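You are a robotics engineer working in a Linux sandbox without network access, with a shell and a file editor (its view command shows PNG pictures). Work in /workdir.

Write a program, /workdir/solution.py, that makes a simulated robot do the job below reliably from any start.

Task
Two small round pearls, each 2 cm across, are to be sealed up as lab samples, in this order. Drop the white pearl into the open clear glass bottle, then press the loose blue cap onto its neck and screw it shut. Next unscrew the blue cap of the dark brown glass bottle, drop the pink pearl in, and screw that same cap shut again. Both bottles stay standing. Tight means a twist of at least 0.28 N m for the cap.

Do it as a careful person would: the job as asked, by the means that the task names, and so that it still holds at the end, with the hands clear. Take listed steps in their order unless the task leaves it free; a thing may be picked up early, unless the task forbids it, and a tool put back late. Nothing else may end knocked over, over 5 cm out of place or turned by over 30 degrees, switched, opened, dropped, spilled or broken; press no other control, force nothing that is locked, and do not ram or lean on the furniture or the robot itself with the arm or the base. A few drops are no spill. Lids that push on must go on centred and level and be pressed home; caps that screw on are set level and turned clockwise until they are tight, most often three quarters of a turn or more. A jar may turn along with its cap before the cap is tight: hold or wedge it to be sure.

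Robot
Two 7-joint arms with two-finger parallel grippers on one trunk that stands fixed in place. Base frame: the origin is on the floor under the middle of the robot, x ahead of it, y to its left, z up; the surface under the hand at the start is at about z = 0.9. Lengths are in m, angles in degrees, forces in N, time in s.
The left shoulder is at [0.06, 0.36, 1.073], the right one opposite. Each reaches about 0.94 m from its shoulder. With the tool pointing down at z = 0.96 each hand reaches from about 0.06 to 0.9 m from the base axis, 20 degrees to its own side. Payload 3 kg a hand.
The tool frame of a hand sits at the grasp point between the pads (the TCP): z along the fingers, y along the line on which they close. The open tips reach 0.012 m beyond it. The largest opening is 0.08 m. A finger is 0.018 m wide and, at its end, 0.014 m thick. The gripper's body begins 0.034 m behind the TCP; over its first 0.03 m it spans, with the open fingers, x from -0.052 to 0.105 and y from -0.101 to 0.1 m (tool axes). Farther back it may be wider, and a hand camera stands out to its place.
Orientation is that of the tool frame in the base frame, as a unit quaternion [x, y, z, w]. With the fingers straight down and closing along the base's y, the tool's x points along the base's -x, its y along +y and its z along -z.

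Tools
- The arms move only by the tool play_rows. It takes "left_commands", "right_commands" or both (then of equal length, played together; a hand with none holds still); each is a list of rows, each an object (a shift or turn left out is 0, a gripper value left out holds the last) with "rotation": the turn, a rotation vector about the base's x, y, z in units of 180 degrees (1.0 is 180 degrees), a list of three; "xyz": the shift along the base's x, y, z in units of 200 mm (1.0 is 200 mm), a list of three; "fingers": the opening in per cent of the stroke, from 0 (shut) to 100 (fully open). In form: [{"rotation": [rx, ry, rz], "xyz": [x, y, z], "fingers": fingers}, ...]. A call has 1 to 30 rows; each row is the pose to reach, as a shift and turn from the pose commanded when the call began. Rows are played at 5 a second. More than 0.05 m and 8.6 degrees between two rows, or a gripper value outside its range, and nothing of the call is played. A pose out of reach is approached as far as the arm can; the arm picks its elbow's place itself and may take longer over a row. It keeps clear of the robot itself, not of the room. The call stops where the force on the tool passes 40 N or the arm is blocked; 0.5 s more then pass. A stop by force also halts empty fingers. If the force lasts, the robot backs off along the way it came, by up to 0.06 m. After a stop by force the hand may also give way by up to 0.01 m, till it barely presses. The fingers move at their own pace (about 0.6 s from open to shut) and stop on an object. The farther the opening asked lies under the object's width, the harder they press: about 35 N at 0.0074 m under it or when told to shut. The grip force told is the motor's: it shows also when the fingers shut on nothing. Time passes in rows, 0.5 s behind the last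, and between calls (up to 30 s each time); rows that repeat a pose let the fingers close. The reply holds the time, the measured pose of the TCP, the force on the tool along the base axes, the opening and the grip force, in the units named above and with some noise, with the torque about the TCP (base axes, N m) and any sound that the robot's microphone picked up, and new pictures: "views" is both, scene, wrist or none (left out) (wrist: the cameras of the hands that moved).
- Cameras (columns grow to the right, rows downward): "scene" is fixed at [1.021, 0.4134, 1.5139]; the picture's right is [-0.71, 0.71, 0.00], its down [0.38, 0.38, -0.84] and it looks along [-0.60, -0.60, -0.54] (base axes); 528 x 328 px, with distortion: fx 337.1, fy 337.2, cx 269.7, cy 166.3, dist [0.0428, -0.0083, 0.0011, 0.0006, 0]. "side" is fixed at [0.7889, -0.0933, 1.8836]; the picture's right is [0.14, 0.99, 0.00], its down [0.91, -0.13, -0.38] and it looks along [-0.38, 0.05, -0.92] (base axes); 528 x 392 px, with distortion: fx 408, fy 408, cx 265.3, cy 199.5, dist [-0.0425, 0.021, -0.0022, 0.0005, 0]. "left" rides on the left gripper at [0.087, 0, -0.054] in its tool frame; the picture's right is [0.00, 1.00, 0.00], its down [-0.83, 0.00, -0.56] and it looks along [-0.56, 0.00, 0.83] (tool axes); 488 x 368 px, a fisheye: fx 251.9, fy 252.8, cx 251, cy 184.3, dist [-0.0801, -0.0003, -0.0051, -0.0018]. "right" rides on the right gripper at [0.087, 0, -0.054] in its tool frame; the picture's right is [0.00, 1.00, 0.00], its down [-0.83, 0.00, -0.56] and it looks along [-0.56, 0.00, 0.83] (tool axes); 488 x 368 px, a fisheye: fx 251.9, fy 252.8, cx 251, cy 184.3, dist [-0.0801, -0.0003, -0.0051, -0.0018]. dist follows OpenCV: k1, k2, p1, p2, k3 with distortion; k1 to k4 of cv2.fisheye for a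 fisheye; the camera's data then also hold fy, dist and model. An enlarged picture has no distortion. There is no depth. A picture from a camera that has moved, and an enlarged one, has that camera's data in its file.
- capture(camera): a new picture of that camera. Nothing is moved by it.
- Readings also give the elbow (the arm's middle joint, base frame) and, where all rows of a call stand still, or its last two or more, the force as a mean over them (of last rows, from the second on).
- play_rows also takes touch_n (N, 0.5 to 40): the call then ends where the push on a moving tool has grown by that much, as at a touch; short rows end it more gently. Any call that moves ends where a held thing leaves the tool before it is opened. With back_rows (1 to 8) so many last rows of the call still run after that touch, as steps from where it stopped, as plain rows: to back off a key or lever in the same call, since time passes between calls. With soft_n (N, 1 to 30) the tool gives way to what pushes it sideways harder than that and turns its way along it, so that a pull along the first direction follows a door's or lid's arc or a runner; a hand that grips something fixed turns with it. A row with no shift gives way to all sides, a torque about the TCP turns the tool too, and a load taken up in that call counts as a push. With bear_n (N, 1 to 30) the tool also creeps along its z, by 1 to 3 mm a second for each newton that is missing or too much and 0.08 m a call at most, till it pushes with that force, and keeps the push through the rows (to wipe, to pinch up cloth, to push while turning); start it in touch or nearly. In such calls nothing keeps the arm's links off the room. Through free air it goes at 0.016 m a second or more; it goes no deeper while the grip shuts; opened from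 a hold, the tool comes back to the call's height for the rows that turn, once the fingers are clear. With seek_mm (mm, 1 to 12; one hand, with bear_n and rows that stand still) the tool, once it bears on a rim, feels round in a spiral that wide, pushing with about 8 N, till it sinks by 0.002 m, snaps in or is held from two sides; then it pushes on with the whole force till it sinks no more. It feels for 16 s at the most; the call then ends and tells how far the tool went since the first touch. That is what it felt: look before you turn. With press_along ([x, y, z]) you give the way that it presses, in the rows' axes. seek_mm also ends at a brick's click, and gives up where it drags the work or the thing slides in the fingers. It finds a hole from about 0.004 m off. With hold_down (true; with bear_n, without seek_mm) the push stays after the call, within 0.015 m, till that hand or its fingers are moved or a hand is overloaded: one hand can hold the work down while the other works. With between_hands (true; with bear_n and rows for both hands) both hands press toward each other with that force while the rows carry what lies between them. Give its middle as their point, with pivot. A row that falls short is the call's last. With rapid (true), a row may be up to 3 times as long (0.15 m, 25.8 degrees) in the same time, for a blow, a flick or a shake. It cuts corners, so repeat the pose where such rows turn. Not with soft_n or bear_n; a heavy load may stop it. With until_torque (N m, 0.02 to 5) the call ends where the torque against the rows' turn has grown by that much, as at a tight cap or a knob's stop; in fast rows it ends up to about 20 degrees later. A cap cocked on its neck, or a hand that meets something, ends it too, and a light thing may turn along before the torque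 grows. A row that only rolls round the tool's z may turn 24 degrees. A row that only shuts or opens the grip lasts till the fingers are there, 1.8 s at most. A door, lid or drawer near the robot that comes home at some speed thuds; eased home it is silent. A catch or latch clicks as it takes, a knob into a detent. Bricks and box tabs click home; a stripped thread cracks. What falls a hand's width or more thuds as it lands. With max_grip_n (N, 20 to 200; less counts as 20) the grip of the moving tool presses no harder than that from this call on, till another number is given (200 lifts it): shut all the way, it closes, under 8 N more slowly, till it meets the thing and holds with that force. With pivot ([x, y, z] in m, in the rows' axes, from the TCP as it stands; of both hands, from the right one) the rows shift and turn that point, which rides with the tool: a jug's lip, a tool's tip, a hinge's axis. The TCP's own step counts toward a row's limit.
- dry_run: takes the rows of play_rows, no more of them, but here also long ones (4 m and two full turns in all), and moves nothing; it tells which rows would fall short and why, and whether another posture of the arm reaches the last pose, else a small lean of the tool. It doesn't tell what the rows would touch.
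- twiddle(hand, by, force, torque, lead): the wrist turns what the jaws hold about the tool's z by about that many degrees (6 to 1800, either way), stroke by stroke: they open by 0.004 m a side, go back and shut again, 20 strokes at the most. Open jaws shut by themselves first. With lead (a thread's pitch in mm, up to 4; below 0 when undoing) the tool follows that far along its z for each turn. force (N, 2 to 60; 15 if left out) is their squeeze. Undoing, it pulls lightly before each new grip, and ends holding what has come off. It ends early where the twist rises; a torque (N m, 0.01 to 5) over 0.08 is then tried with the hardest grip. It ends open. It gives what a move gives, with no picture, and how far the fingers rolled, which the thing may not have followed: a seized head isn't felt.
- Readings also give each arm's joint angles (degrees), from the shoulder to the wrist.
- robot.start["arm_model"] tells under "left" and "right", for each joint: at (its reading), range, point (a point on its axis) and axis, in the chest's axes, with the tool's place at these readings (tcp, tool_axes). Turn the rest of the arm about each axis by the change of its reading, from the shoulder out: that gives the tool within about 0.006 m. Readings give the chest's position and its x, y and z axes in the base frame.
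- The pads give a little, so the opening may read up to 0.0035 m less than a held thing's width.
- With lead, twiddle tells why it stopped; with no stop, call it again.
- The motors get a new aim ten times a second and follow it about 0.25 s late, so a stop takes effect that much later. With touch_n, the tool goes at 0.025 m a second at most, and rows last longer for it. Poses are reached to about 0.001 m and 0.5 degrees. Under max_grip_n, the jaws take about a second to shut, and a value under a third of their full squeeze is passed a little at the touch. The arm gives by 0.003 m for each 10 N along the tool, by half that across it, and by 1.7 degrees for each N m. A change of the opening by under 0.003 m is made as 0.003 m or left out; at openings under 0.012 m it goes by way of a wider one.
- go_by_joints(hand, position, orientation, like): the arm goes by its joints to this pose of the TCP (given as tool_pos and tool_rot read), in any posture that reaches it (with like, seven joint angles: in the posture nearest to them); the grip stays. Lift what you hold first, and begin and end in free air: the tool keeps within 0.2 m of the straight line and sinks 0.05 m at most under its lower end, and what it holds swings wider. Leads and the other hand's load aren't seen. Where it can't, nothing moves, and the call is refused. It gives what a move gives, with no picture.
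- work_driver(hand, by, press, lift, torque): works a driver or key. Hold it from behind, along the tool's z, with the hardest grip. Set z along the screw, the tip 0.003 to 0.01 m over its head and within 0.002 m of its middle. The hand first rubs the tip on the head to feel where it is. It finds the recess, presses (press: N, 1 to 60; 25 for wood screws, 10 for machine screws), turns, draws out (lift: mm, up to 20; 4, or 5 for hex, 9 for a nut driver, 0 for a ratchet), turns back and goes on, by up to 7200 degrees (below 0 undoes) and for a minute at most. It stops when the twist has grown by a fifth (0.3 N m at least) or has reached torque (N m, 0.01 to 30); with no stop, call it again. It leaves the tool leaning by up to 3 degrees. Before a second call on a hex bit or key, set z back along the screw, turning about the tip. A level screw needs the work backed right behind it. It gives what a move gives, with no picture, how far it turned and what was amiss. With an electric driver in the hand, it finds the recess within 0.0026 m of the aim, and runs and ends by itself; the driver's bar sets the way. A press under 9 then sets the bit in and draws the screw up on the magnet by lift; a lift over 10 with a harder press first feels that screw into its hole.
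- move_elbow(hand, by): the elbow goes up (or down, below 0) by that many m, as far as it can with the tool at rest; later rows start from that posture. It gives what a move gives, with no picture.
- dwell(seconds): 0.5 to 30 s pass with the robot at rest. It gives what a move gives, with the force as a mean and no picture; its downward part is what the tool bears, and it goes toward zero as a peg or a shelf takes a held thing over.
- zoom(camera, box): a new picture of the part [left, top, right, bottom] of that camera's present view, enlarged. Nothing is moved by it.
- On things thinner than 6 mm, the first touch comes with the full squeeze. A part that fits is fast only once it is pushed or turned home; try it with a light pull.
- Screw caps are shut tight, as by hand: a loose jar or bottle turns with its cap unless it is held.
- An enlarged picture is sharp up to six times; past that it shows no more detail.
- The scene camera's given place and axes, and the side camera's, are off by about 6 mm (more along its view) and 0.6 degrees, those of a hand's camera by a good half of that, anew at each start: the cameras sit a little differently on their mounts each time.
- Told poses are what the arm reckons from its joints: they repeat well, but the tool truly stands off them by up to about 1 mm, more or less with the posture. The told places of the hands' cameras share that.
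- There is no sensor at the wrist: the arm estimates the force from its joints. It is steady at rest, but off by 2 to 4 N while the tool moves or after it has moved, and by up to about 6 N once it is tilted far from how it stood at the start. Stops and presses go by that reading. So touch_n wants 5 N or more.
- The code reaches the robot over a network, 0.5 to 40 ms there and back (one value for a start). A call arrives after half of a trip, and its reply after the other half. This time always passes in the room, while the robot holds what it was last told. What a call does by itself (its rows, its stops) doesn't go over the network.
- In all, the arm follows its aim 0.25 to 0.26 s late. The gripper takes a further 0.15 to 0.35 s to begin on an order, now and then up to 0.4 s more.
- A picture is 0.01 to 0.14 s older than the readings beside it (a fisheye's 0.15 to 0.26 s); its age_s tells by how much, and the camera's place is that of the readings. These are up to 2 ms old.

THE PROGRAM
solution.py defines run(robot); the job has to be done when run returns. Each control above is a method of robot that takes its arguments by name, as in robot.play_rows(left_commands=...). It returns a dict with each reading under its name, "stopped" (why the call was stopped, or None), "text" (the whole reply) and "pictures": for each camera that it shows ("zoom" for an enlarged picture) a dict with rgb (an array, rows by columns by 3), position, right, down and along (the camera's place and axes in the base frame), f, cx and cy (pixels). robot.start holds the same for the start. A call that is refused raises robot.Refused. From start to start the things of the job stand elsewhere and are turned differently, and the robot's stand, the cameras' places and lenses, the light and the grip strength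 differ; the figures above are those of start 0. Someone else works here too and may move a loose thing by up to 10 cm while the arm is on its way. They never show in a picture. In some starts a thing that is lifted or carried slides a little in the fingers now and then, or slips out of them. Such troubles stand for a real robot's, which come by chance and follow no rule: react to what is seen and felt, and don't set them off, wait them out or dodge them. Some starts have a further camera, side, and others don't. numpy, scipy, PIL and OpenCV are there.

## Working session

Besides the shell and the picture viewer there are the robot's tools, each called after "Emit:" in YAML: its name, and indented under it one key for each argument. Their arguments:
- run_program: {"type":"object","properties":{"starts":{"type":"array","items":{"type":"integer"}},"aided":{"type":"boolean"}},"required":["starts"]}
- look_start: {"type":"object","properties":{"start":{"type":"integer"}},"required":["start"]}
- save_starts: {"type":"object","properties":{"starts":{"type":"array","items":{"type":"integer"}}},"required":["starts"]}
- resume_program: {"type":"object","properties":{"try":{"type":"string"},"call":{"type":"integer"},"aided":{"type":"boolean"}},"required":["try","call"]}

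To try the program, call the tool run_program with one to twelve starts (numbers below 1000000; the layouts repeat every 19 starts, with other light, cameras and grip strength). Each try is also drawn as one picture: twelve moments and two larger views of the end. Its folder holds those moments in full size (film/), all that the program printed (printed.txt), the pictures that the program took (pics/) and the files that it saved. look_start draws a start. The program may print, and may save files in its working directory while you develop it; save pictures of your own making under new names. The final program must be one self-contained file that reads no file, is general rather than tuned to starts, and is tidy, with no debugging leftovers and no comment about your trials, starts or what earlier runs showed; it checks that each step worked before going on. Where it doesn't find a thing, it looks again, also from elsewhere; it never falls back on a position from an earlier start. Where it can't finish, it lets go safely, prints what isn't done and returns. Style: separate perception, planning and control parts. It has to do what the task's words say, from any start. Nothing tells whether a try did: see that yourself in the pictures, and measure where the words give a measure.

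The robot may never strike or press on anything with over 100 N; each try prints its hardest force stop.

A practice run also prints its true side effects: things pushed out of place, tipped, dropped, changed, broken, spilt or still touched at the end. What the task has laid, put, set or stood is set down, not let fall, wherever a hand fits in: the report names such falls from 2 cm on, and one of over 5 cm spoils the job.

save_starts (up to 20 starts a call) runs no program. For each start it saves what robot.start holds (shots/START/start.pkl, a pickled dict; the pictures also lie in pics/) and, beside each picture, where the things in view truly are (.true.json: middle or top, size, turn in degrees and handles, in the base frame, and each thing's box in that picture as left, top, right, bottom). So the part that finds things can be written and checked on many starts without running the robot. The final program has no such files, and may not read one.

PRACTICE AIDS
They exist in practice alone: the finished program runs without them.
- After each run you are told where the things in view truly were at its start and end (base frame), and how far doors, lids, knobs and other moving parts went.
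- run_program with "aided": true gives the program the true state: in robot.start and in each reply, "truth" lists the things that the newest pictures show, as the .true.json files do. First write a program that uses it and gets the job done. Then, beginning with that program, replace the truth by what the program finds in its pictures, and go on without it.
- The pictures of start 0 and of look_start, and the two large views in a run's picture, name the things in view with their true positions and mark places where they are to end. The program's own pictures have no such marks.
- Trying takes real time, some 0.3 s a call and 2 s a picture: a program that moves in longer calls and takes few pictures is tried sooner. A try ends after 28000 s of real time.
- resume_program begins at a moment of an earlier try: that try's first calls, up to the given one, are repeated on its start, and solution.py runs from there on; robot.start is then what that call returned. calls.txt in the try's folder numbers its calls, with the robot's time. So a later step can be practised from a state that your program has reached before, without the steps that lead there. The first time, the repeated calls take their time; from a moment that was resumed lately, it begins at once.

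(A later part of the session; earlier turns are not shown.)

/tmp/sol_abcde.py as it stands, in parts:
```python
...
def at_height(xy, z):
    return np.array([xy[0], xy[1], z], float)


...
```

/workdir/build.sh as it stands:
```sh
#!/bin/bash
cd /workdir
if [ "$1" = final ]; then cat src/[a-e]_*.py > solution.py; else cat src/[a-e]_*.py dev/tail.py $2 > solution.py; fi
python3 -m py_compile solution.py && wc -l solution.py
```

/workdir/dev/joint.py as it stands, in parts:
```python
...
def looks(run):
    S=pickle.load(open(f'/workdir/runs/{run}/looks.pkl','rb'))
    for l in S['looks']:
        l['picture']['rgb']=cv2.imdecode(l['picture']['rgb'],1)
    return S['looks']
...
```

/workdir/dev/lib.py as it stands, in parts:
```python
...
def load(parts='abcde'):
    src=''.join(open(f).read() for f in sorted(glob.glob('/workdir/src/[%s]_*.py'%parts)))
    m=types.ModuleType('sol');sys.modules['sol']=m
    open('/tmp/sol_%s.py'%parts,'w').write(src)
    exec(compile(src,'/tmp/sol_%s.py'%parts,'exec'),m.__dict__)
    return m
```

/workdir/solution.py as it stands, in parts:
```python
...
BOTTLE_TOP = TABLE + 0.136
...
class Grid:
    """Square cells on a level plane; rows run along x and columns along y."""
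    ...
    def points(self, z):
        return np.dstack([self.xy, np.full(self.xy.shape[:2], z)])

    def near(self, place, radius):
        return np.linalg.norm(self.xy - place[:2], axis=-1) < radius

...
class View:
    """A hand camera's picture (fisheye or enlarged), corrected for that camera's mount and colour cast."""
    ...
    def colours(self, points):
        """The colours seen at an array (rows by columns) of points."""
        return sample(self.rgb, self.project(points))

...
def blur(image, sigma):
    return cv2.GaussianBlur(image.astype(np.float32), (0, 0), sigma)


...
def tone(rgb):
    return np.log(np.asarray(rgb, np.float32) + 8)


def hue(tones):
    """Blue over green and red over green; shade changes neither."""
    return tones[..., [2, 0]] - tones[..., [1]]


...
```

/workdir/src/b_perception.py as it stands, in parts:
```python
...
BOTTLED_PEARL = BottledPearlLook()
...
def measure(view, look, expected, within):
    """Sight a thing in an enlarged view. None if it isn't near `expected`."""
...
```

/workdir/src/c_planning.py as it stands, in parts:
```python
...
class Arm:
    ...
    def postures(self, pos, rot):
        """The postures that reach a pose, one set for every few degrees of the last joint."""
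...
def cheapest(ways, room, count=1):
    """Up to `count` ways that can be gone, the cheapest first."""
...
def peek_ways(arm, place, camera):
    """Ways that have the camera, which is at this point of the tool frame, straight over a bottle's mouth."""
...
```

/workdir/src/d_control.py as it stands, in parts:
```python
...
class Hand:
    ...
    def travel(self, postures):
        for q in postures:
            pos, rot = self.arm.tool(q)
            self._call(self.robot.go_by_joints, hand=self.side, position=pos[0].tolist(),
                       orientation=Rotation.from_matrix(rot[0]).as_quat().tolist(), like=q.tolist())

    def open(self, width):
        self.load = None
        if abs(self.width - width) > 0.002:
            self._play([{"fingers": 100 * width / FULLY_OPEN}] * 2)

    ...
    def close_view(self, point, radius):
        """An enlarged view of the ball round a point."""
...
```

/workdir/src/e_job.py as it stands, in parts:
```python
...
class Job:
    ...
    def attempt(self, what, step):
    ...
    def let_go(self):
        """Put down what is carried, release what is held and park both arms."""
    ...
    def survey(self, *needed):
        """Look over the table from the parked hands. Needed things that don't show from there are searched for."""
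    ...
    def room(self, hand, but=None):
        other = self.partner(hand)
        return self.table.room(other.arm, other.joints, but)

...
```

Emit:
run_program:
  starts: [1007,1008,1009,1010,1011,1012,1013,1014,1015,1016]

```text
start 1007: the program ran to its end; ended at 639 s after 452 calls; force stops 0; side effects: none; picture: runs/040_start1007/film.png
truly, at the start (base frame, m): coin pearl middle [0.678, -0.248, 0.906], turned -150.0 degrees; lab bottle top [0.639, -0.084, 0.905], turned 58.0 degrees; lab bottle middle [0.639, -0.084, 0.968], turned 58.0 degrees; lab bottle middle [0.545, 0.092, 0.968], turned 141.0 degrees; coin pearl middle [0.747, 0.054, 0.906], turned 135.0 degrees; lab bottle top [0.545, 0.092, 0.905], turned 141.0 degrees; cap middle [0.545, 0.092, 1.029], turned 141.0 degrees; cap middle [0.71, -0.17, 0.913], turned 90.0 degrees
truly, at the end (base frame, m): coin pearl middle [0.638, -0.085, 0.911], turned 179.0 degrees; lab bottle top [0.638, -0.084, 0.905], turned 57.0 degrees; lab bottle middle [0.638, -0.084, 0.968], turned 57.0 degrees; lab bottle middle [0.545, 0.092, 0.968], turned 142.0 degrees; coin pearl middle [0.54, 0.082, 0.911], turned -14.0 degrees; lab bottle top [0.545, 0.092, 0.905], turned 142.0 degrees; cap middle [0.545, 0.092, 1.029], turned -104.0 degrees
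truly, parts that move: flat-nose pliers moving handle turns from 0 (shut) to 30 (open) degrees: 5 at the start, 5 to 5 on the way, 5 at the end; round-nose pliers moving handle turns from 0 (shut) to 30 (open) degrees: 5 at the start, 5 to 5 on the way, 5 at the end
Both pearls are sealed in their bottles.

start 1008: the program ran to its end; ended at 781 s after 588 calls; force stops 0; side effects: none; picture: runs/040_start1008/film.png
truly, at the start (base frame, m): coin pearl middle [0.552, -0.287, 0.906], turned -86.0 degrees; lab bottle top [0.658, 0.087, 0.905], turned -159.0 degrees; lab bottle middle [0.658, 0.087, 0.968], turned -159.0 degrees; lab bottle middle [0.544, 0.147, 0.968], turned -94.0 degrees; coin pearl middle [0.745, 0.06, 0.906], turned -13.0 degrees; lab bottle top [0.544, 0.147, 0.905], turned -94.0 degrees; cap middle [0.544, 0.147, 1.029], turned -94.0 degrees
truly, at the end (base frame, m): coin pearl middle [0.647, 0.089, 0.911], turned -78.0 degrees; lab bottle top [0.659, 0.086, 0.905], turned -163.0 degrees; lab bottle middle [0.659, 0.085, 0.968], turned -163.0 degrees; lab bottle middle [0.542, 0.149, 0.968], turned -96.0 degrees; coin pearl middle [0.54, 0.149, 0.911], turned 108.0 degrees; lab bottle top [0.542, 0.149, 0.905], turned -96.0 degrees; cap middle [0.542, 0.149, 1.029], turned 27.0 degrees
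truly, parts that move: flat-nose pliers moving handle turns from 0 (shut) to 30 (open) degrees: 5 at the start, 5 to 5 on the way, 5 at the end; round-nose pliers moving handle turns from 0 (shut) to 30 (open) degrees: 5 at the start, 5 to 5 on the way, 5 at the end
Both pearls are sealed in their bottles.

start 1009: the program ran to its end; ended at 596 s after 405 calls; force stops 0; side effects: none; picture: runs/040_start1009/film.png
truly, at the start (base frame, m): coin pearl middle [0.626, -0.377, 0.906], turned -141.0 degrees; lab bottle top [0.585, -0.212, 0.905], turned 98.0 degrees; lab bottle middle [0.585, -0.212, 0.968], turned 98.0 degrees; lab bottle middle [0.608, -0.009, 0.968], turned -160.0 degrees; coin pearl middle [0.798, 0.313, 0.906], turned -51.0 degrees; lab bottle top [0.608, -0.009, 0.905], turned -160.0 degrees; cap middle [0.608, -0.009, 1.029], turned -160.0 degrees; cap middle [0.71, -0.32, 0.913], turned 90.0 degrees
truly, at the end (base frame, m): coin pearl middle [0.59, -0.215, 0.911], turned -126.0 degrees; lab bottle top [0.586, -0.212, 0.905], turned 97.0 degrees; lab bottle middle [0.586, -0.212, 0.968], turned 97.0 degrees; lab bottle middle [0.609, -0.009, 0.968], turned -160.0 degrees; coin pearl middle [0.609, -0.009, 0.911], turned -81.0 degrees; lab bottle top [0.609, -0.009, 0.905], turned -160.0 degrees; cap middle [0.586, -0.212, 1.029], turned 178.0 degrees
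truly, parts that move: flat-nose pliers moving handle turns from 0 (shut) to 30 (open) degrees: 5 at the start, 5 to 5 on the way, 5 at the end; round-nose pliers moving handle turns from 0 (shut) to 30 (open) degrees: 5 at the start, 5 to 5 on the way, 5 at the end
Both pearls are sealed in their bottles.

start 1010: the program ran to its end; ended at 637 s after 441 calls; force stops 0; side effects: none; picture: runs/040_start1010/film.png
truly, at the start (base frame, m): coin pearl middle [0.605, -0.115, 0.906], turned 147.0 degrees; lab bottle top [0.569, -0.324, 0.905], turned 48.0 degrees; lab bottle middle [0.569, -0.324, 0.968], turned 48.0 degrees; lab bottle middle [0.625, 0.354, 0.968], turned -88.0 degrees; coin pearl middle [0.651, 0.25, 0.906], turned 90.0 degrees; lab bottle top [0.625, 0.354, 0.905], turned -88.0 degrees; cap middle [0.625, 0.354, 1.029], turned -88.0 degrees; round-nose pliers middle [0.765, 0.26, 0.905], turned -175.0 degrees; round-nose pliers moving handle middle [0.787, 0.235, 0.905], turned to 5.0 degrees (shut 0.0, open 30.0); flat-nose pliers middle [0.769, 0.178, 0.905], turned 170.0 degrees; flat-nose pliers moving handle middle [0.779, 0.15, 0.905], turned to 5.0 degrees (shut 0.0, open 30.0)
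truly, at the end (base frame, m): coin pearl middle [0.57, -0.323, 0.911], turned 148.0 degrees; lab bottle top [0.569, -0.324, 0.905], turned 48.0 degrees; lab bottle middle [0.569, -0.324, 0.968], turned 48.0 degrees; lab bottle middle [0.625, 0.353, 0.968], turned -88.0 degrees; coin pearl middle [0.63, 0.342, 0.911], turned 88.0 degrees; lab bottle top [0.625, 0.353, 0.905], turned -88.0 degrees; cap middle [0.569, -0.324, 1.029], turned -157.0 degrees; cap middle [0.625, 0.353, 1.029], turned -125.0 degrees
truly, parts that move: round-nose pliers moving handle turns from 0 (shut) to 30 (open) degrees: 5 at the start, 5 to 5 on the way, 5 at the end; flat-nose pliers moving handle turns from 0 (shut) to 30 (open) degrees: 5 at the start, 5 to 5 on the way, 5 at the end; eyelet press lever turns from 0 (shut) to 65 (open) degrees: -0 at the start, -0 to -0 on the way, -0 at the end
Both pearls are sealed in their bottles.

start 1011: the program ran to its end; ended at 703 s after 472 calls; force stops 0; side effects: none; picture: runs/040_start1011/film.png
truly, at the start (base frame, m): coin pearl middle [0.599, -0.108, 0.906], turned 122.0 degrees; lab bottle top [0.572, 0.087, 0.905], turned -51.0 degrees; lab bottle middle [0.572, 0.087, 0.968], turned -51.0 degrees; lab bottle middle [0.62, 0.343, 0.968], turned 110.0 degrees; coin pearl middle [0.873, 0.126, 0.906], turned -68.0 degrees; lab bottle top [0.62, 0.343, 0.905], turned 110.0 degrees; cap middle [0.62, 0.343, 1.029], turned 110.0 degrees
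truly, at the end (base frame, m): coin pearl middle [0.576, 0.084, 0.911], turned 136.0 degrees; lab bottle top [0.571, 0.087, 0.905], turned -52.0 degrees; lab bottle middle [0.571, 0.087, 0.968], turned -52.0 degrees; lab bottle middle [0.62, 0.341, 0.968], turned 109.0 degrees; coin pearl middle [0.613, 0.347, 0.911], turned -47.0 degrees; lab bottle top [0.62, 0.341, 0.905], turned 109.0 degrees; cap middle [0.62, 0.341, 1.029], turned 16.0 degrees; cap middle [0.571, 0.087, 1.029], turned -119.0 degrees
truly, parts that move: round-nose pliers moving handle turns from 0 (shut) to 30 (open) degrees: 5 at the start, 5 to 5 on the way, 5 at the end; flat-nose pliers moving handle turns from 0 (shut) to 30 (open) degrees: 5 at the start, 5 to 5 on the way, 5 at the end; eyelet press lever turns from 0 (shut) to 65 (open) degrees: -0 at the start, -0 to -0 on the way, -0 at the end; resin curing lamp power switch turns from -26 (shut) to 26 (open) degrees: -26 at the start, -26 to -26 on the way, -26 at the end
Trying to screw the loose cap onto the clear bottle: the cap slipped out of the right hand.
Trying to screw the brown bottle shut again: the cap slipped out of the left hand.
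Both pearls are sealed in their bottles.

start 1012: the program ran to its end; ended at 758 s after 503 calls; force stops 0; side effects: none; picture: runs/040_start1012/film.png
truly, at the start (base frame, m): coin pearl middle [0.587, -0.397, 0.906], turned -83.0 degrees; lab bottle middle [0.598, -0.026, 0.968], turned 38.0 degrees; lab bottle middle [0.746, 0.041, 0.968], turned 50.0 degrees; coin pearl middle [0.763, 0.46, 0.906], turned -10.0 degrees; lab bottle top [0.746, 0.041, 0.905], turned 50.0 degrees; cap middle [0.746, 0.041, 1.029], turned 50.0 degrees
truly, at the end (base frame, m): coin pearl middle [0.689, -0.071, 0.911], turned -70.0 degrees; lab bottle top [0.688, -0.071, 0.905], turned 36.0 degrees; lab bottle middle [0.688, -0.071, 0.968], turned 36.0 degrees; lab bottle middle [0.745, 0.04, 0.968], turned 46.0 degrees; coin pearl middle [0.757, 0.029, 0.911], turned -50.0 degrees
truly, parts that move: flat-nose pliers moving handle turns from 0 (shut) to 30 (open) degrees: 5 at the start, 5 to 5 on the way, 5 at the end; round-nose pliers moving handle turns from 0 (shut) to 30 (open) degrees: 5 at the start, 5 to 5 on the way, 5 at the end
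Trying to find the things and check the hand cameras: the clear bottle is not where it was seen.
Both pearls are sealed in their bottles.

start 1013: the program ran to its end; ended at 705 s after 527 calls; force stops 0; side effects: none; picture: runs/040_start1013/film.png
truly, at the start (base frame, m): coin pearl middle [0.599, -0.16, 0.906], turned -108.0 degrees; lab bottle middle [0.533, -0.066, 0.968], turned -17.0 degrees; lab bottle middle [0.682, -0.044, 0.968], turned -174.0 degrees; coin pearl middle [0.748, 0.412, 0.906], turned 28.0 degrees; cap middle [0.682, -0.044, 1.029], turned -174.0 degrees
truly, at the end (base frame, m): coin pearl middle [0.533, -0.065, 0.911], turned -170.0 degrees; lab bottle top [0.532, -0.065, 0.905], turned -19.0 degrees; lab bottle middle [0.532, -0.065, 0.968], turned -19.0 degrees; lab bottle middle [0.688, -0.048, 0.968], turned -170.0 degrees; coin pearl middle [0.688, -0.048, 0.911], turned 13.0 degrees; lab bottle top [0.688, -0.048, 0.905], turned -170.0 degrees; cap middle [0.532, -0.065, 1.029], turned 107.0 degrees
truly, parts that move: flat-nose pliers moving handle turns from 0 (shut) to 30 (open) degrees: 5 at the start, 5 to 5 on the way, 5 at the end; round-nose pliers moving handle turns from 0 (shut) to 30 (open) degrees: 5 at the start, 5 to 5 on the way, 5 at the end
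Both pearls are sealed in their bottles.

start 1014: the program ran to its end; ended at 630 s after 433 calls; force stops 0; side effects: none; picture: runs/040_start1014/film.png
truly, at the start (base frame, m): coin pearl middle [0.623, 0.078, 0.906], turned 122.0 degrees; lab bottle top [0.745, -0.047, 0.905], turned 161.0 degrees; lab bottle middle [0.745, -0.047, 0.968], turned 161.0 degrees; lab bottle middle [0.722, 0.098, 0.968], turned -66.0 degrees; coin pearl middle [0.816, 0.395, 0.906], turned 158.0 degrees; lab bottle top [0.722, 0.098, 0.905], turned -66.0 degrees; cap middle [0.722, 0.098, 1.029], turned -66.0 degrees
truly, at the end (base frame, m): coin pearl middle [0.744, -0.047, 0.911], turned 102.0 degrees; lab bottle top [0.745, -0.047, 0.905], turned 161.0 degrees; lab bottle middle [0.745, -0.047, 0.968], turned 161.0 degrees; lab bottle middle [0.722, 0.098, 0.968], turned -68.0 degrees; coin pearl middle [0.722, 0.099, 0.911], turned -173.0 degrees; lab bottle top [0.722, 0.098, 0.905], turned -68.0 degrees
truly, parts that move: flat-nose pliers moving handle turns from 0 (shut) to 30 (open) degrees: 5 at the start, 5 to 5 on the way, 5 at the end; round-nose pliers moving handle turns from 0 (shut) to 30 (open) degrees: 5 at the start, 5 to 5 on the way, 5 at the end
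Both pearls are sealed in their bottles.

start 1015: the program ran to its end; ended at 599 s after 395 calls; force stops 0; side effects: none; picture: runs/040_start1015/film.png
truly, at the start (base frame, m): coin pearl middle [0.52, -0.216, 0.906], turned 121.0 degrees; lab bottle top [0.663, -0.046, 0.905], turned 12.0 degrees; lab bottle middle [0.663, -0.046, 0.968], turned 12.0 degrees; lab bottle middle [0.573, 0.186, 0.968], turned -65.0 degrees; coin pearl middle [0.826, 0.383, 0.906], turned 172.0 degrees; lab bottle top [0.573, 0.186, 0.905], turned -65.0 degrees; cap middle [0.573, 0.186, 1.029], turned -65.0 degrees; cap middle [0.71, -0.17, 0.913], turned 90.0 degrees
truly, at the end (base frame, m): coin pearl middle [0.664, -0.045, 0.911], turned 153.0 degrees; lab bottle top [0.663, -0.046, 0.905], turned 12.0 degrees; lab bottle middle [0.663, -0.046, 0.968], turned 12.0 degrees; lab bottle middle [0.573, 0.185, 0.968], turned -70.0 degrees; coin pearl middle [0.574, 0.185, 0.911], turned 66.0 degrees; lab bottle top [0.573, 0.185, 0.905], turned -70.0 degrees; cap middle [0.573, 0.185, 1.029], turned 28.0 degrees
truly, parts that move: flat-nose pliers moving handle turns from 0 (shut) to 30 (open) degrees: 5 at the start, 5 to 5 on the way, 5 at the end; round-nose pliers moving handle turns from 0 (shut) to 30 (open) degrees: 5 at the start, 5 to 5 on the way, 5 at the end; composing table cord cupboard door turns from 0 (shut) to 105 (open) degrees: 0 at the start, 0 to 0 on the way, 0 at the end; bead scale tare key slides from 0 (shut) to 3 (open) mm: -0 at the start, -0 to -0 on the way, -0 at the end
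Both pearls are sealed in their bottles.

start 1016: the program ran to its end; ended at 741 s after 514 calls; force stops 0; side effects: none; picture: runs/040_start1016/film.png
truly, at the start (base frame, m): coin pearl middle [0.517, 0.021, 0.906], turned -145.0 degrees; lab bottle top [0.619, -0.084, 0.905], turned -71.0 degrees; lab bottle middle [0.619, -0.084, 0.968], turned -71.0 degrees; lab bottle middle [0.751, 0.224, 0.968], turned 125.0 degrees; coin pearl middle [0.789, 0.517, 0.906], turned 74.0 degrees; lab bottle top [0.751, 0.224, 0.905], turned 125.0 degrees; cap middle [0.751, 0.224, 1.029], turned 125.0 degrees
truly, at the end (base frame, m): coin pearl middle [0.669, -0.064, 0.911], turned -175.0 degrees; lab bottle top [0.668, -0.065, 0.905], turned -69.0 degrees; lab bottle middle [0.668, -0.065, 0.968], turned -69.0 degrees; lab bottle middle [0.751, 0.224, 0.968], turned 125.0 degrees; coin pearl middle [0.751, 0.223, 0.911], turned 49.0 degrees; lab bottle top [0.751, 0.224, 0.905], turned 125.0 degrees; cap middle [0.751, 0.224, 1.029], turned -141.0 degrees
truly, parts that move: flat-nose pliers moving handle turns from 0 (shut) to 30 (open) degrees: 5 at the start, 5 to 5 on the way, 5 at the end; round-nose pliers moving handle turns from 0 (shut) to 30 (open) degrees: 5 at the start, 5 to 5 on the way, 5 at the end; eyelet press lever turns from 0 (shut) to 65 (open) degrees: -0 at the start, -0 to -0 on the way, -0 at the end
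Trying to find the things and check the hand cameras: the clear bottle is not where it was seen.
Trying to screw the loose cap onto the clear bottle: the cap slipped out of the right hand.
Both pearls are sealed in their bottles.
```

```bash
cd /workdir; for d in runs/03[69]_*; do grep 'see inside' $d/log.txt | awk '{printf ($0 ~ /NONE/ ? "no " : "yes ")}'; echo -n "| "; done; echo; python3 - <<'E'
from PIL import Image, ImageDraw
import glob
fs=sorted(glob.glob('runs/040_*/film.png'))
W=Image.new('RGB',(1920,1600))
for k,f in enumerate(fs):
    im=Image.open(f).crop((0,600,640,1000)); ImageDraw.Draw(im).text((5,5),f,fill=(255,0,0))
    W.paste(im,(640*(k%3),400*(k//3)))
W.save('view/end040.png')
E
ls runs/040_start1014/pics | tail -8; ls runs/040_start1014/film
```

```text
yes yes | no yes | yes yes | no no | yes no | no no | yes yes | yes yes | no yes | yes no | yes no | no no | no no | yes yes | yes no | yes no | yes yes | yes no | yes yes | yes no | 
413_zoom.json
413_zoom.png
421_zoom.json
421_zoom.png
424_zoom.json
424_zoom.png
470_zoom.json
470_zoom.png
00_0s.png
01_24s.png
02_48s.png
03_91s.png
04_121s.png
05_159s.png
06_200s.png
07_245s.png
08_305s.png
09_421s.png
10_523s.png
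11_630s.png
```

View /workdir/view/end040.png

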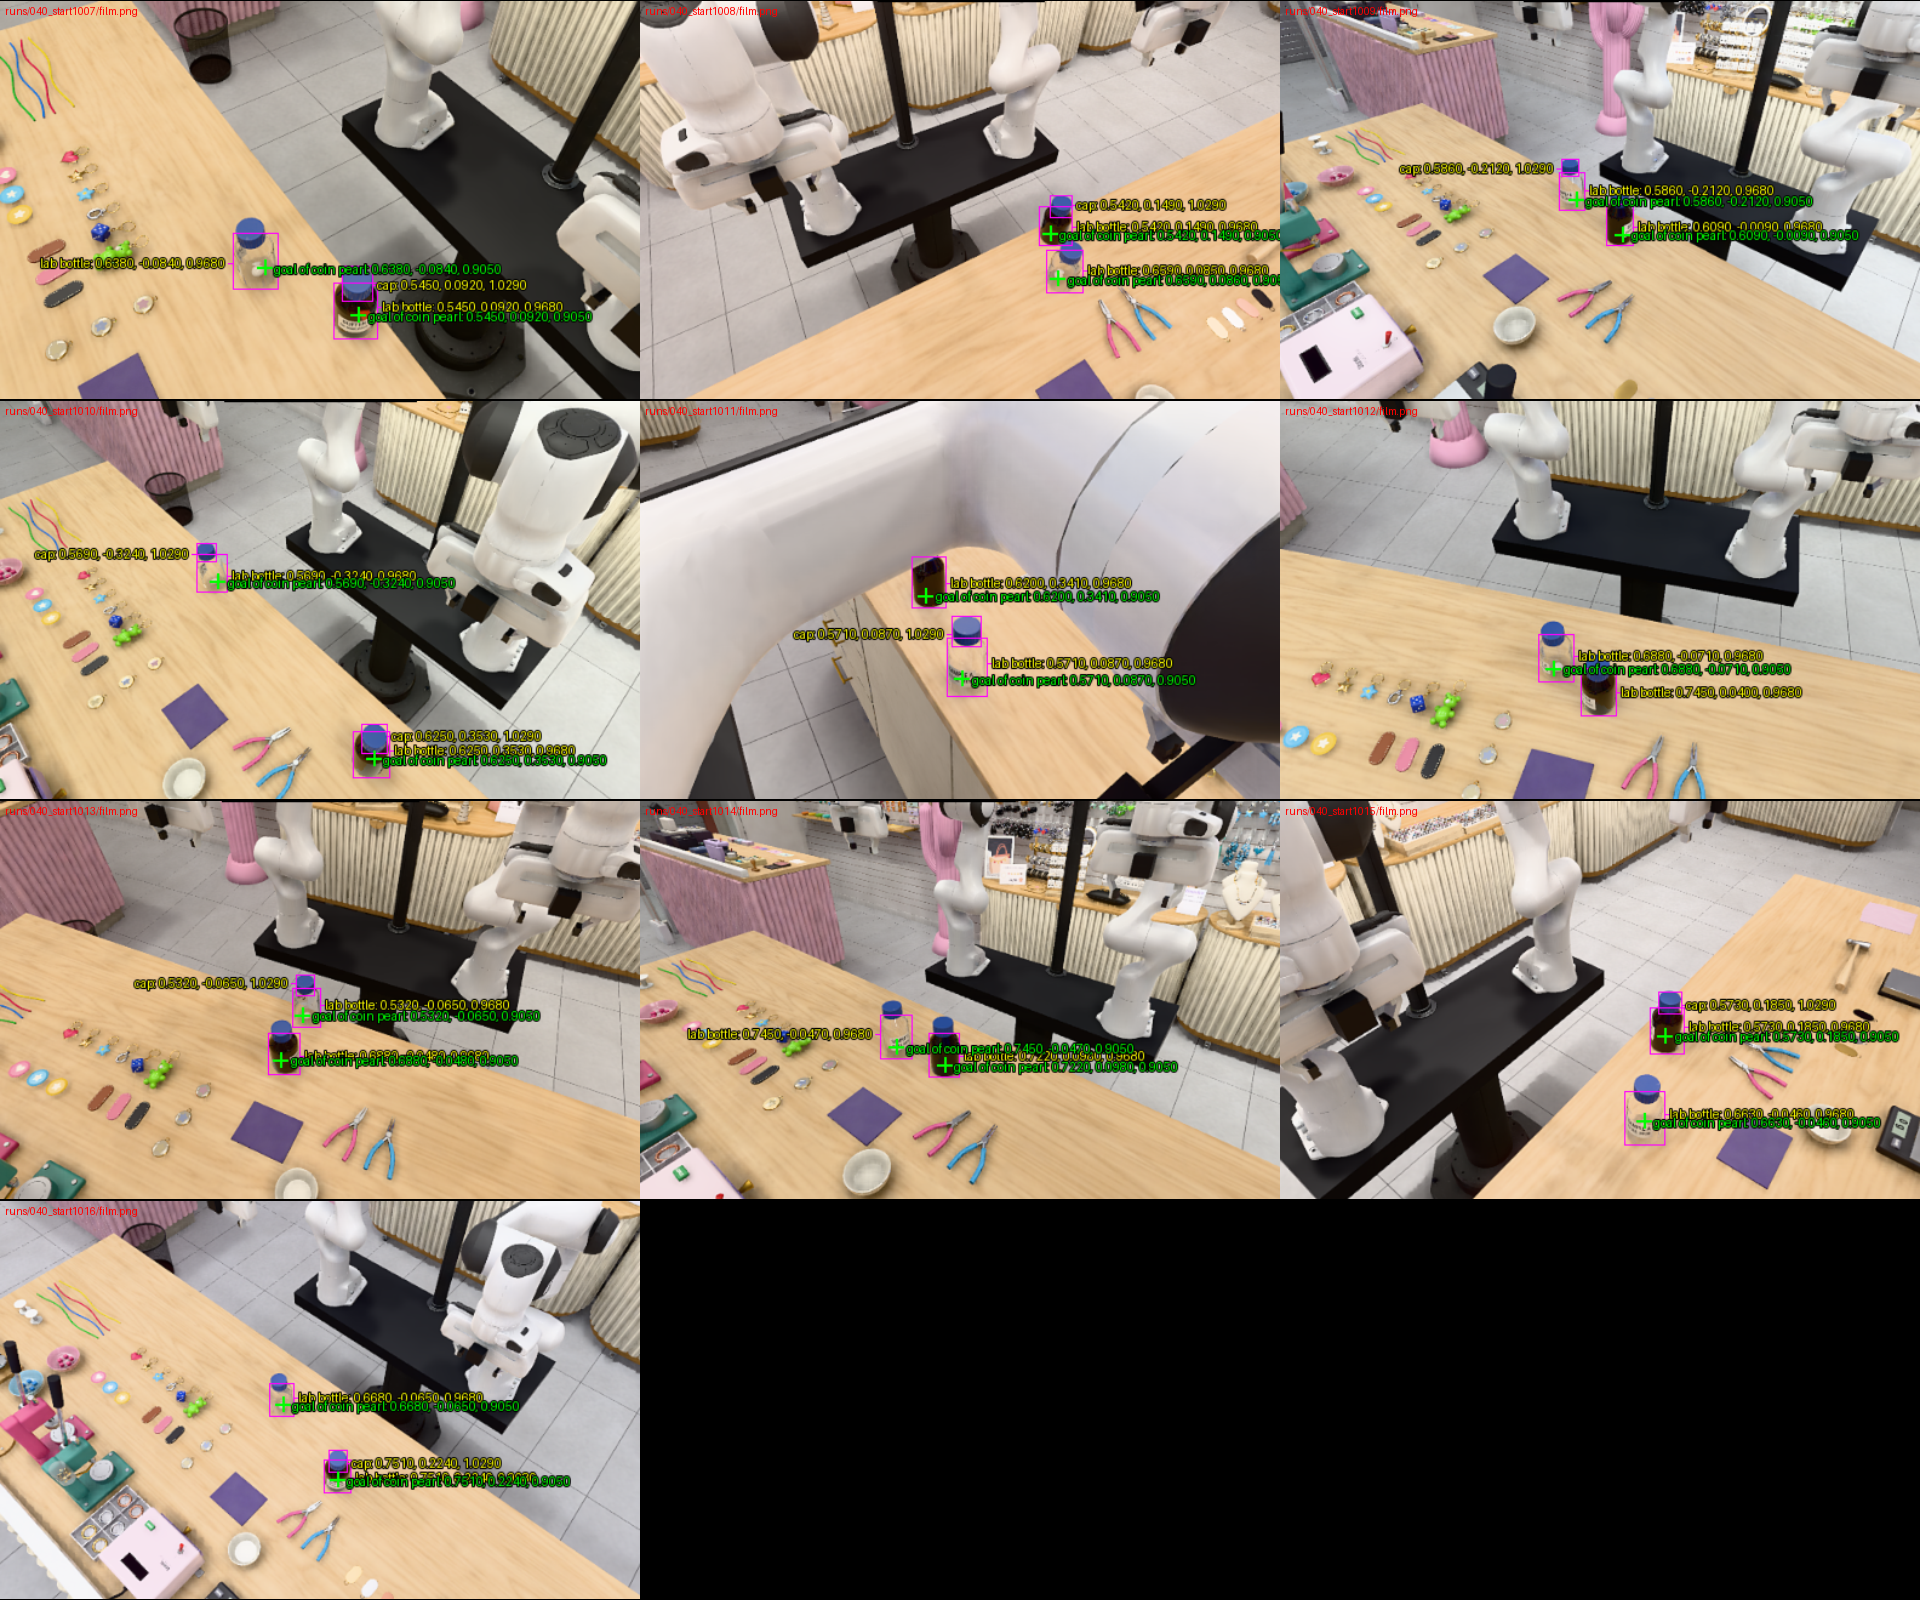

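```bash
cd /workdir; cat > dev/peeks.py <<'E'
import pickle,glob,sys,cv2,numpy as np
sys.path.insert(0,'/workdir')
items=[]
for f in sorted(glob.glob('runs/03[0-9]_*/looks.pkl')):
    try: s=pickle.load(open(f,'rb'))
    except Exception: continue
    for l in s['looks']:
        if l['look']=='inside':
            l['run']=f.split('/')[1]; items.append(l)
pickle.dump(items,open('dev/peeks.pkl','wb'))
print(len(items),sum(l['found'] is None for l in items))
tiles=[]
for l in items:
    if l['found'] is None:
        im=cv2.imdecode(l['picture']['rgb'],1)[...,::-1]
        im=cv2.resize(np.ascontiguousarray(im),(230,230))
        t=l['truth']
        r=-1 if t is None else 1000*np.hypot(*(np.array(t['centre'][:2])-l['expected'][:2]))
        cv2.putText(im,'%s r%.0f t%s'%(l['run'][:3]+l['run'][9:],r,t and t['tilt']),(2,14),0,0.45,(0,0,255),1)
        tiles.append(im)
tiles=tiles[:40]
while len(tiles)%8: tiles.append(np.zeros_like(tiles[0]))
cv2.imwrite('view/peeks.png',np.vstack([np.hstack(tiles[i:i+8]) for i in range(0,len(tiles),8)]))
E
python3 dev/peeks.py; grep -h 'pearl slipped\|pearl fell' runs/0[2-4]*/printed.txt | sort | uniq -c; ls -d runs/0[2-4]* | wc -l
```

```text
41 18
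      1 Trying to drop the pink pearl into the brown bottle: the pink pearl slipped out of the left hand.
      3 Trying to drop the white pearl into the clear bottle: the white pearl slipped out of the right hand.
      1 While letting go: the white pearl slipped out of the right hand.
73
```

View /workdir/view/peeks.png

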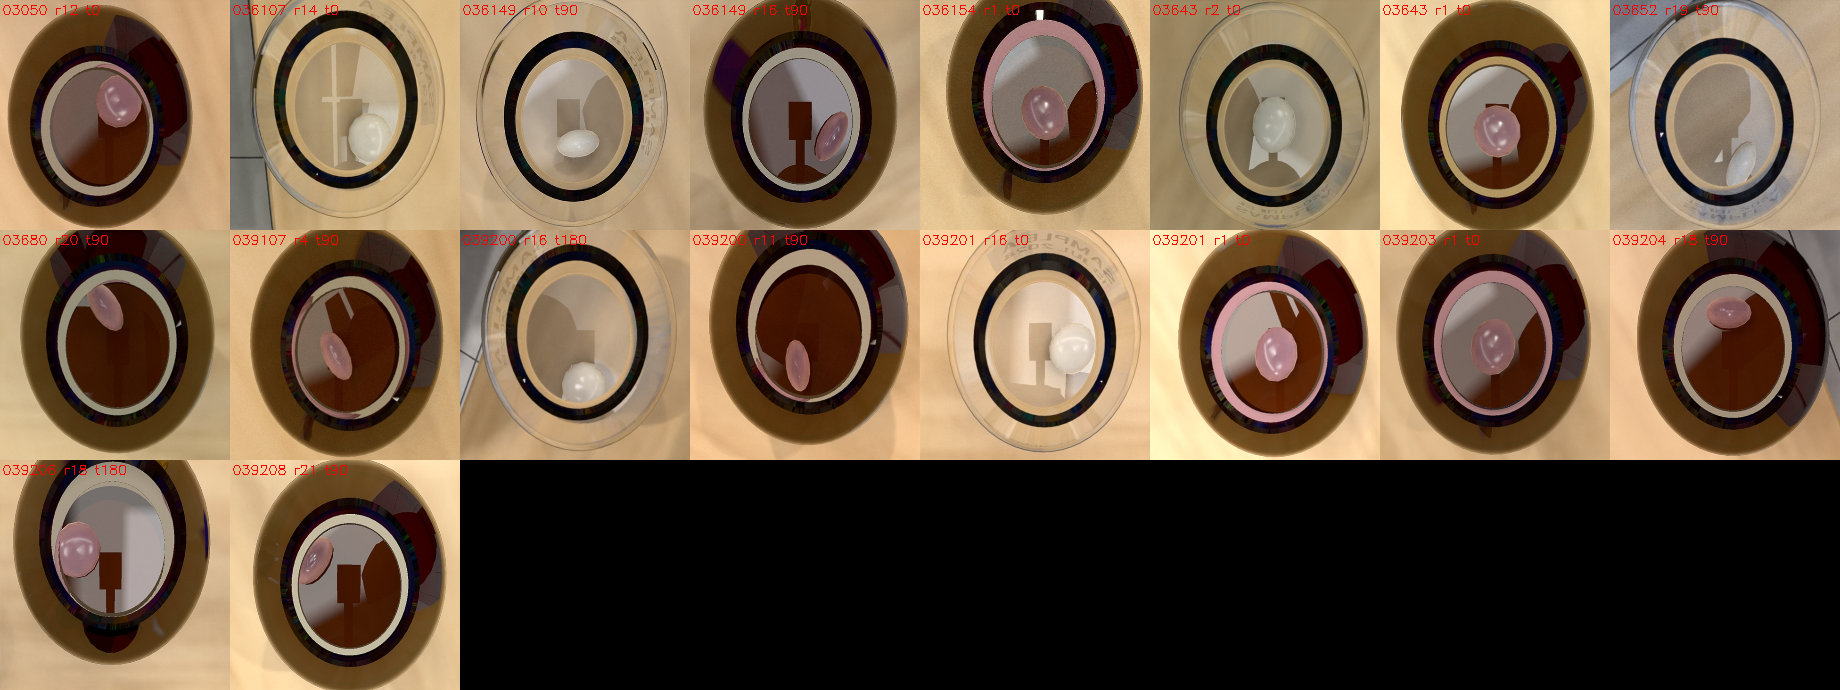

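```bash
cd /workdir; cat > dev/peeks2.py <<'E'
import pickle,sys,cv2,numpy as np
sys.path.insert(0,'/workdir')
from solution import *
items=pickle.load(open('dev/peeks.pkl','rb'))
def view_of(l):
    p=dict(l['picture']); p['rgb']=cv2.imdecode(p['rgb'],1)
    v=View(p,np.zeros(6),l['gain']); v.origin,v.axes=l['origin'],l['axes']
    return v
if __name__=='__main__':
  tiles=[]
  for l in items:
    v=view_of(l); e=l['expected']
    g=Grid(e[:2]-0.032,e[:2]+0.032,0.0005); P=g.points(0.912)
    flat=blur(v.colours(P),1.0)
    thru=np.linalg.norm((v.origin+(P-v.origin)*(BOTTLE_TOP-v.origin[2])/(0.912-v.origin[2]))[...,:2]-e[:2],axis=-1)<0.0135
    t=l['truth']; c=np.array(t['centre'])
    inner=g.near(c,0.004); rest=thru&~g.near(c,0.014)
    T=tone(flat);H=hue(T)
    dark=np.median(flat[g.near(e,0.032)&~thru][:,1])<110
    f=lambda m:(np.median(H[m],0).round(2),np.median(flat[m][:,1]).round())
    lit=rest&(flat[...,1]>np.percentile(flat[rest][:,1],70))
    print(l['run'][:3]+l['run'][9:],'B' if dark else 'C','in',*f(inner),'lit rest',*f(lit), 'max blue rest %.2f'%np.percentile(H[rest][:,0],97))
    im=flat.copy(); im[~thru]*=0.4
    tiles.append(cv2.resize(im[...,::-1].astype(np.uint8),(180,180)))
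  while len(tiles)%10: tiles.append(np.zeros_like(tiles[0]))
  cv2.imwrite('view/peeks.png',np.vstack([np.hstack(tiles[i:i+10]) for i in range(0,len(tiles),10)]))
E
python3 dev/peeks2.py | sort -k2,2
```

```text
Traceback (most recent call last):
  File "/workdir/dev/peeks2.py", line 12, in <module>
    v=view_of(l); e=l['expected']
  File "/workdir/dev/peeks2.py", line 7, in view_of
    v=View(p,np.zeros(6),l['gain']); v.origin,v.axes=l['origin'],l['axes']
                         ~^^^^^^^^
KeyError: 'gain'
```

View /workdir/view/peeks.png

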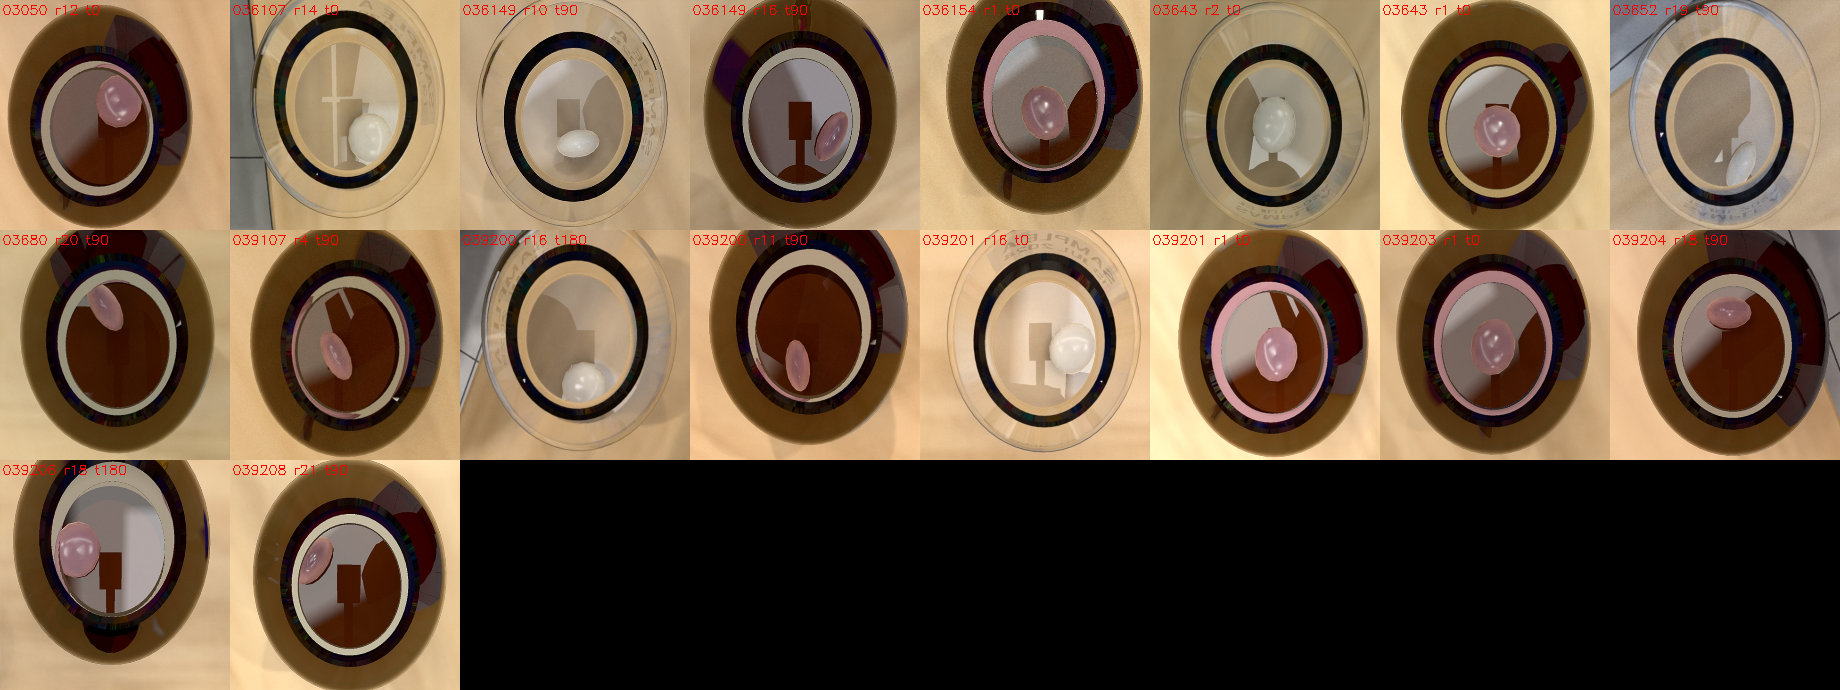

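```bash
cd /workdir; sed -i "s/^items=pickle.load(open('dev\/peeks.pkl','rb'))/items=[l for l in pickle.load(open('dev\/peeks.pkl','rb')) if 'gain' in l]/" dev/peeks2.py; python3 dev/peeks2.py | sort -k2,2
```

```text
036107 B in [0.01 0.27] 96.0 lit rest [-0.12  0.15] 96.0 max blue rest -0.10
036148 B in [-0.05  0.03] 194.0 lit rest [-0.12  0.08] 162.0 max blue rest -0.10
036148 B in [0.06 0.23] 95.0 lit rest [-0.13  0.3 ] 57.0 max blue rest -0.05
036154 B in [0.06 0.23] 95.0 lit rest [0.02 0.08] 119.0 max blue rest 0.03
03643 B in [-0.05  0.03] 173.0 lit rest [-0.1   0.07] 154.0 max blue rest -0.05
03643 B in [0.05 0.23] 100.0 lit rest [-0.04  0.09] 110.0 max blue rest -0.01
03647 B in [-0.06  0.03] 170.0 lit rest [-0.12  0.08] 157.0 max blue rest -0.10
03647 B in [0.07 0.24] 96.0 lit rest [-0.05  0.09] 111.0 max blue rest -0.04
03650 B in [0.07 0.26] 99.0 lit rest [-0.08  0.17] 88.0 max blue rest -0.07
03652 B in [0.04 0.2 ] 115.0 lit rest [-0.03  0.11] 103.0 max blue rest -0.03
03680 B in [0.04 0.31] 86.0 lit rest [-1.09  0.78] 23.0 max blue rest -0.23
039107 B in [0.   0.29] 92.0 lit rest [-0.16  0.16] 85.0 max blue rest -0.12
039200 B in [0.05 0.34] 97.0 lit rest [-1.15  0.81] 28.0 max blue rest -0.11
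039201 B in [0.06 0.32] 106.0 lit rest [-0.07  0.15] 134.0 max blue rest -0.05
039202 B in [0.04 0.25] 108.0 lit rest [-0.08  0.1 ] 130.0 max blue rest 0.00
039203 B in [0.07 0.26] 92.0 lit rest [-0.02  0.1 ] 114.0 max blue rest 0.00
039204 B in [-0.05  0.03] 182.0 lit rest [-0.16  0.11] 154.0 max blue rest -0.10
039204 B in [0.05 0.31] 95.0 lit rest [-0.13  0.12] 106.0 max blue rest -0.05
039205 B in [0.07 0.26] 108.0 lit rest [-0.07  0.13] 121.0 max blue rest -0.03
039206 B in [0.06 0.24] 104.0 lit rest [-0.01  0.06] 147.0 max blue rest -0.01
039207 B in [0.04 0.26] 91.0 lit rest [-0.13  0.26] 63.0 max blue rest -0.07
039208 B in [-0.05  0.02] 188.0 lit rest [-0.09  0.06] 158.0 max blue rest -0.07
039208 B in [0.05 0.3 ] 84.0 lit rest [-0.02  0.08] 110.0 max blue rest -0.01
03610 C in [-0.06  0.03] 209.0 lit rest [-0.13  0.09] 173.0 max blue rest -0.10
03610 C in [0.06 0.24] 98.0 lit rest [-0.71  0.69] 29.0 max blue rest -0.10
036107 C in [-0.08  0.03] 180.0 lit rest [-0.16  0.09] 163.0 max blue rest -0.13
036149 C in [-0.05  0.02] 208.0 lit rest [-0.11  0.08] 184.0 max blue rest -0.05
036149 C in [0.07 0.31] 91.0 lit rest [0.02 0.04] 154.0 max blue rest 0.02
036154 C in [-0.06  0.03] 181.0 lit rest [-0.14  0.1 ] 155.0 max blue rest -0.12
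03650 C in [-0.06  0.03] 198.0 lit rest [-0.08  0.06] 190.0 max blue rest -0.08
03652 C in [-0.07  0.03] 175.0 lit rest [-0.12  0.09] 158.0 max blue rest -0.09
03680 C in [-0.06  0.04] 182.0 lit rest [-0.12  0.09] 157.0 max blue rest -0.10
039107 C in [-0.08  0.03] 198.0 lit rest [-0.1   0.06] 197.0 max blue rest -0.10
039200 C in [-0.04  0.02] 212.0 lit rest [-0.15  0.1 ] 183.0 max blue rest -0.12
039201 C in [-0.05  0.03] 205.0 lit rest [-0.12  0.08] 195.0 max blue rest -0.06
039202 C in [-0.07  0.03] 200.0 lit rest [-0.07  0.04] 205.0 max blue rest -0.06
039203 C in [-0.05  0.03] 184.0 lit rest [-0.08  0.06] 184.0 max blue rest -0.07
039205 C in [-0.06  0.03] 177.0 lit rest [-0.12  0.08] 152.0 max blue rest -0.11
039206 C in [-0.06  0.03] 200.0 lit rest [-0.08  0.06] 189.0 max blue rest -0.07
039207 C in [-0.07  0.14] 173.0 lit rest [-0.14  0.2 ] 141.0 max blue rest -0.12
```

View /workdir/view/peeks.png

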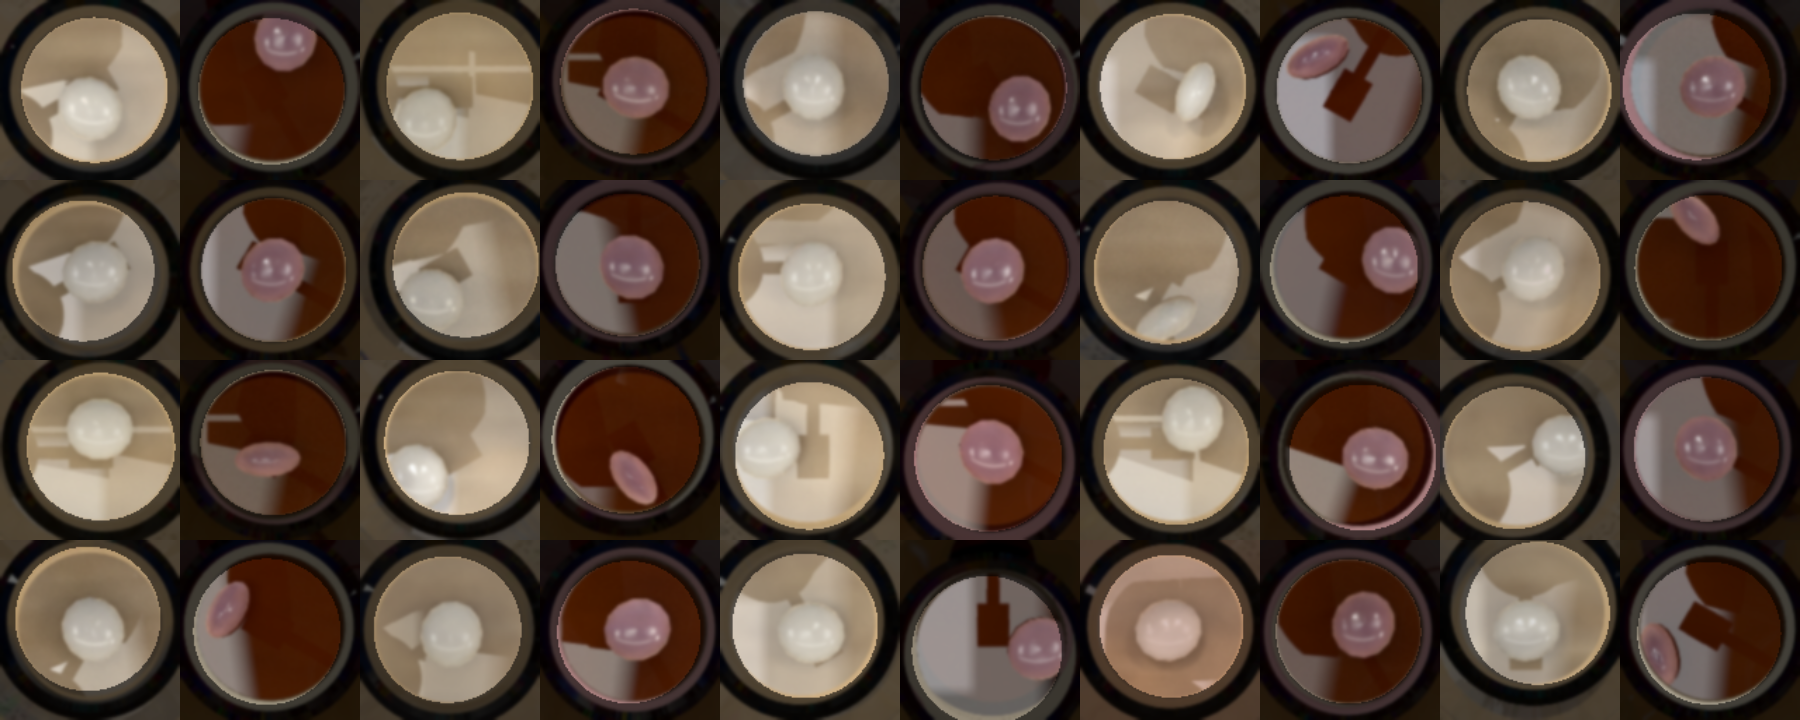

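```bash
cd /workdir; cat > dev/x_empty.py <<'E'
def _main(robot):
    job=Job(robot)
    job.let_go()
    job.attempt("prep",job.prepare)
    job.survey(job.clear)
    for hand in job.hands:
        ways=cheapest(peek_ways(hand.arm, job.clear.place, hand.camera), job.room(hand), count=24)
        for way in ways[:12:3]:
            try:
                job.travel(hand, way.postures[0])
            except Mishap: continue
            view = hand.close_view(job.clear.centre, job.clear.look.size)
            measure(view, BOTTLED_PEARL, at_height(job.clear.place, BOTTLED_PEARL.height), 0.02)
        job.let_go()
E
./build.sh dev dev/x_empty.py
```

```text
1880 solution.py
```

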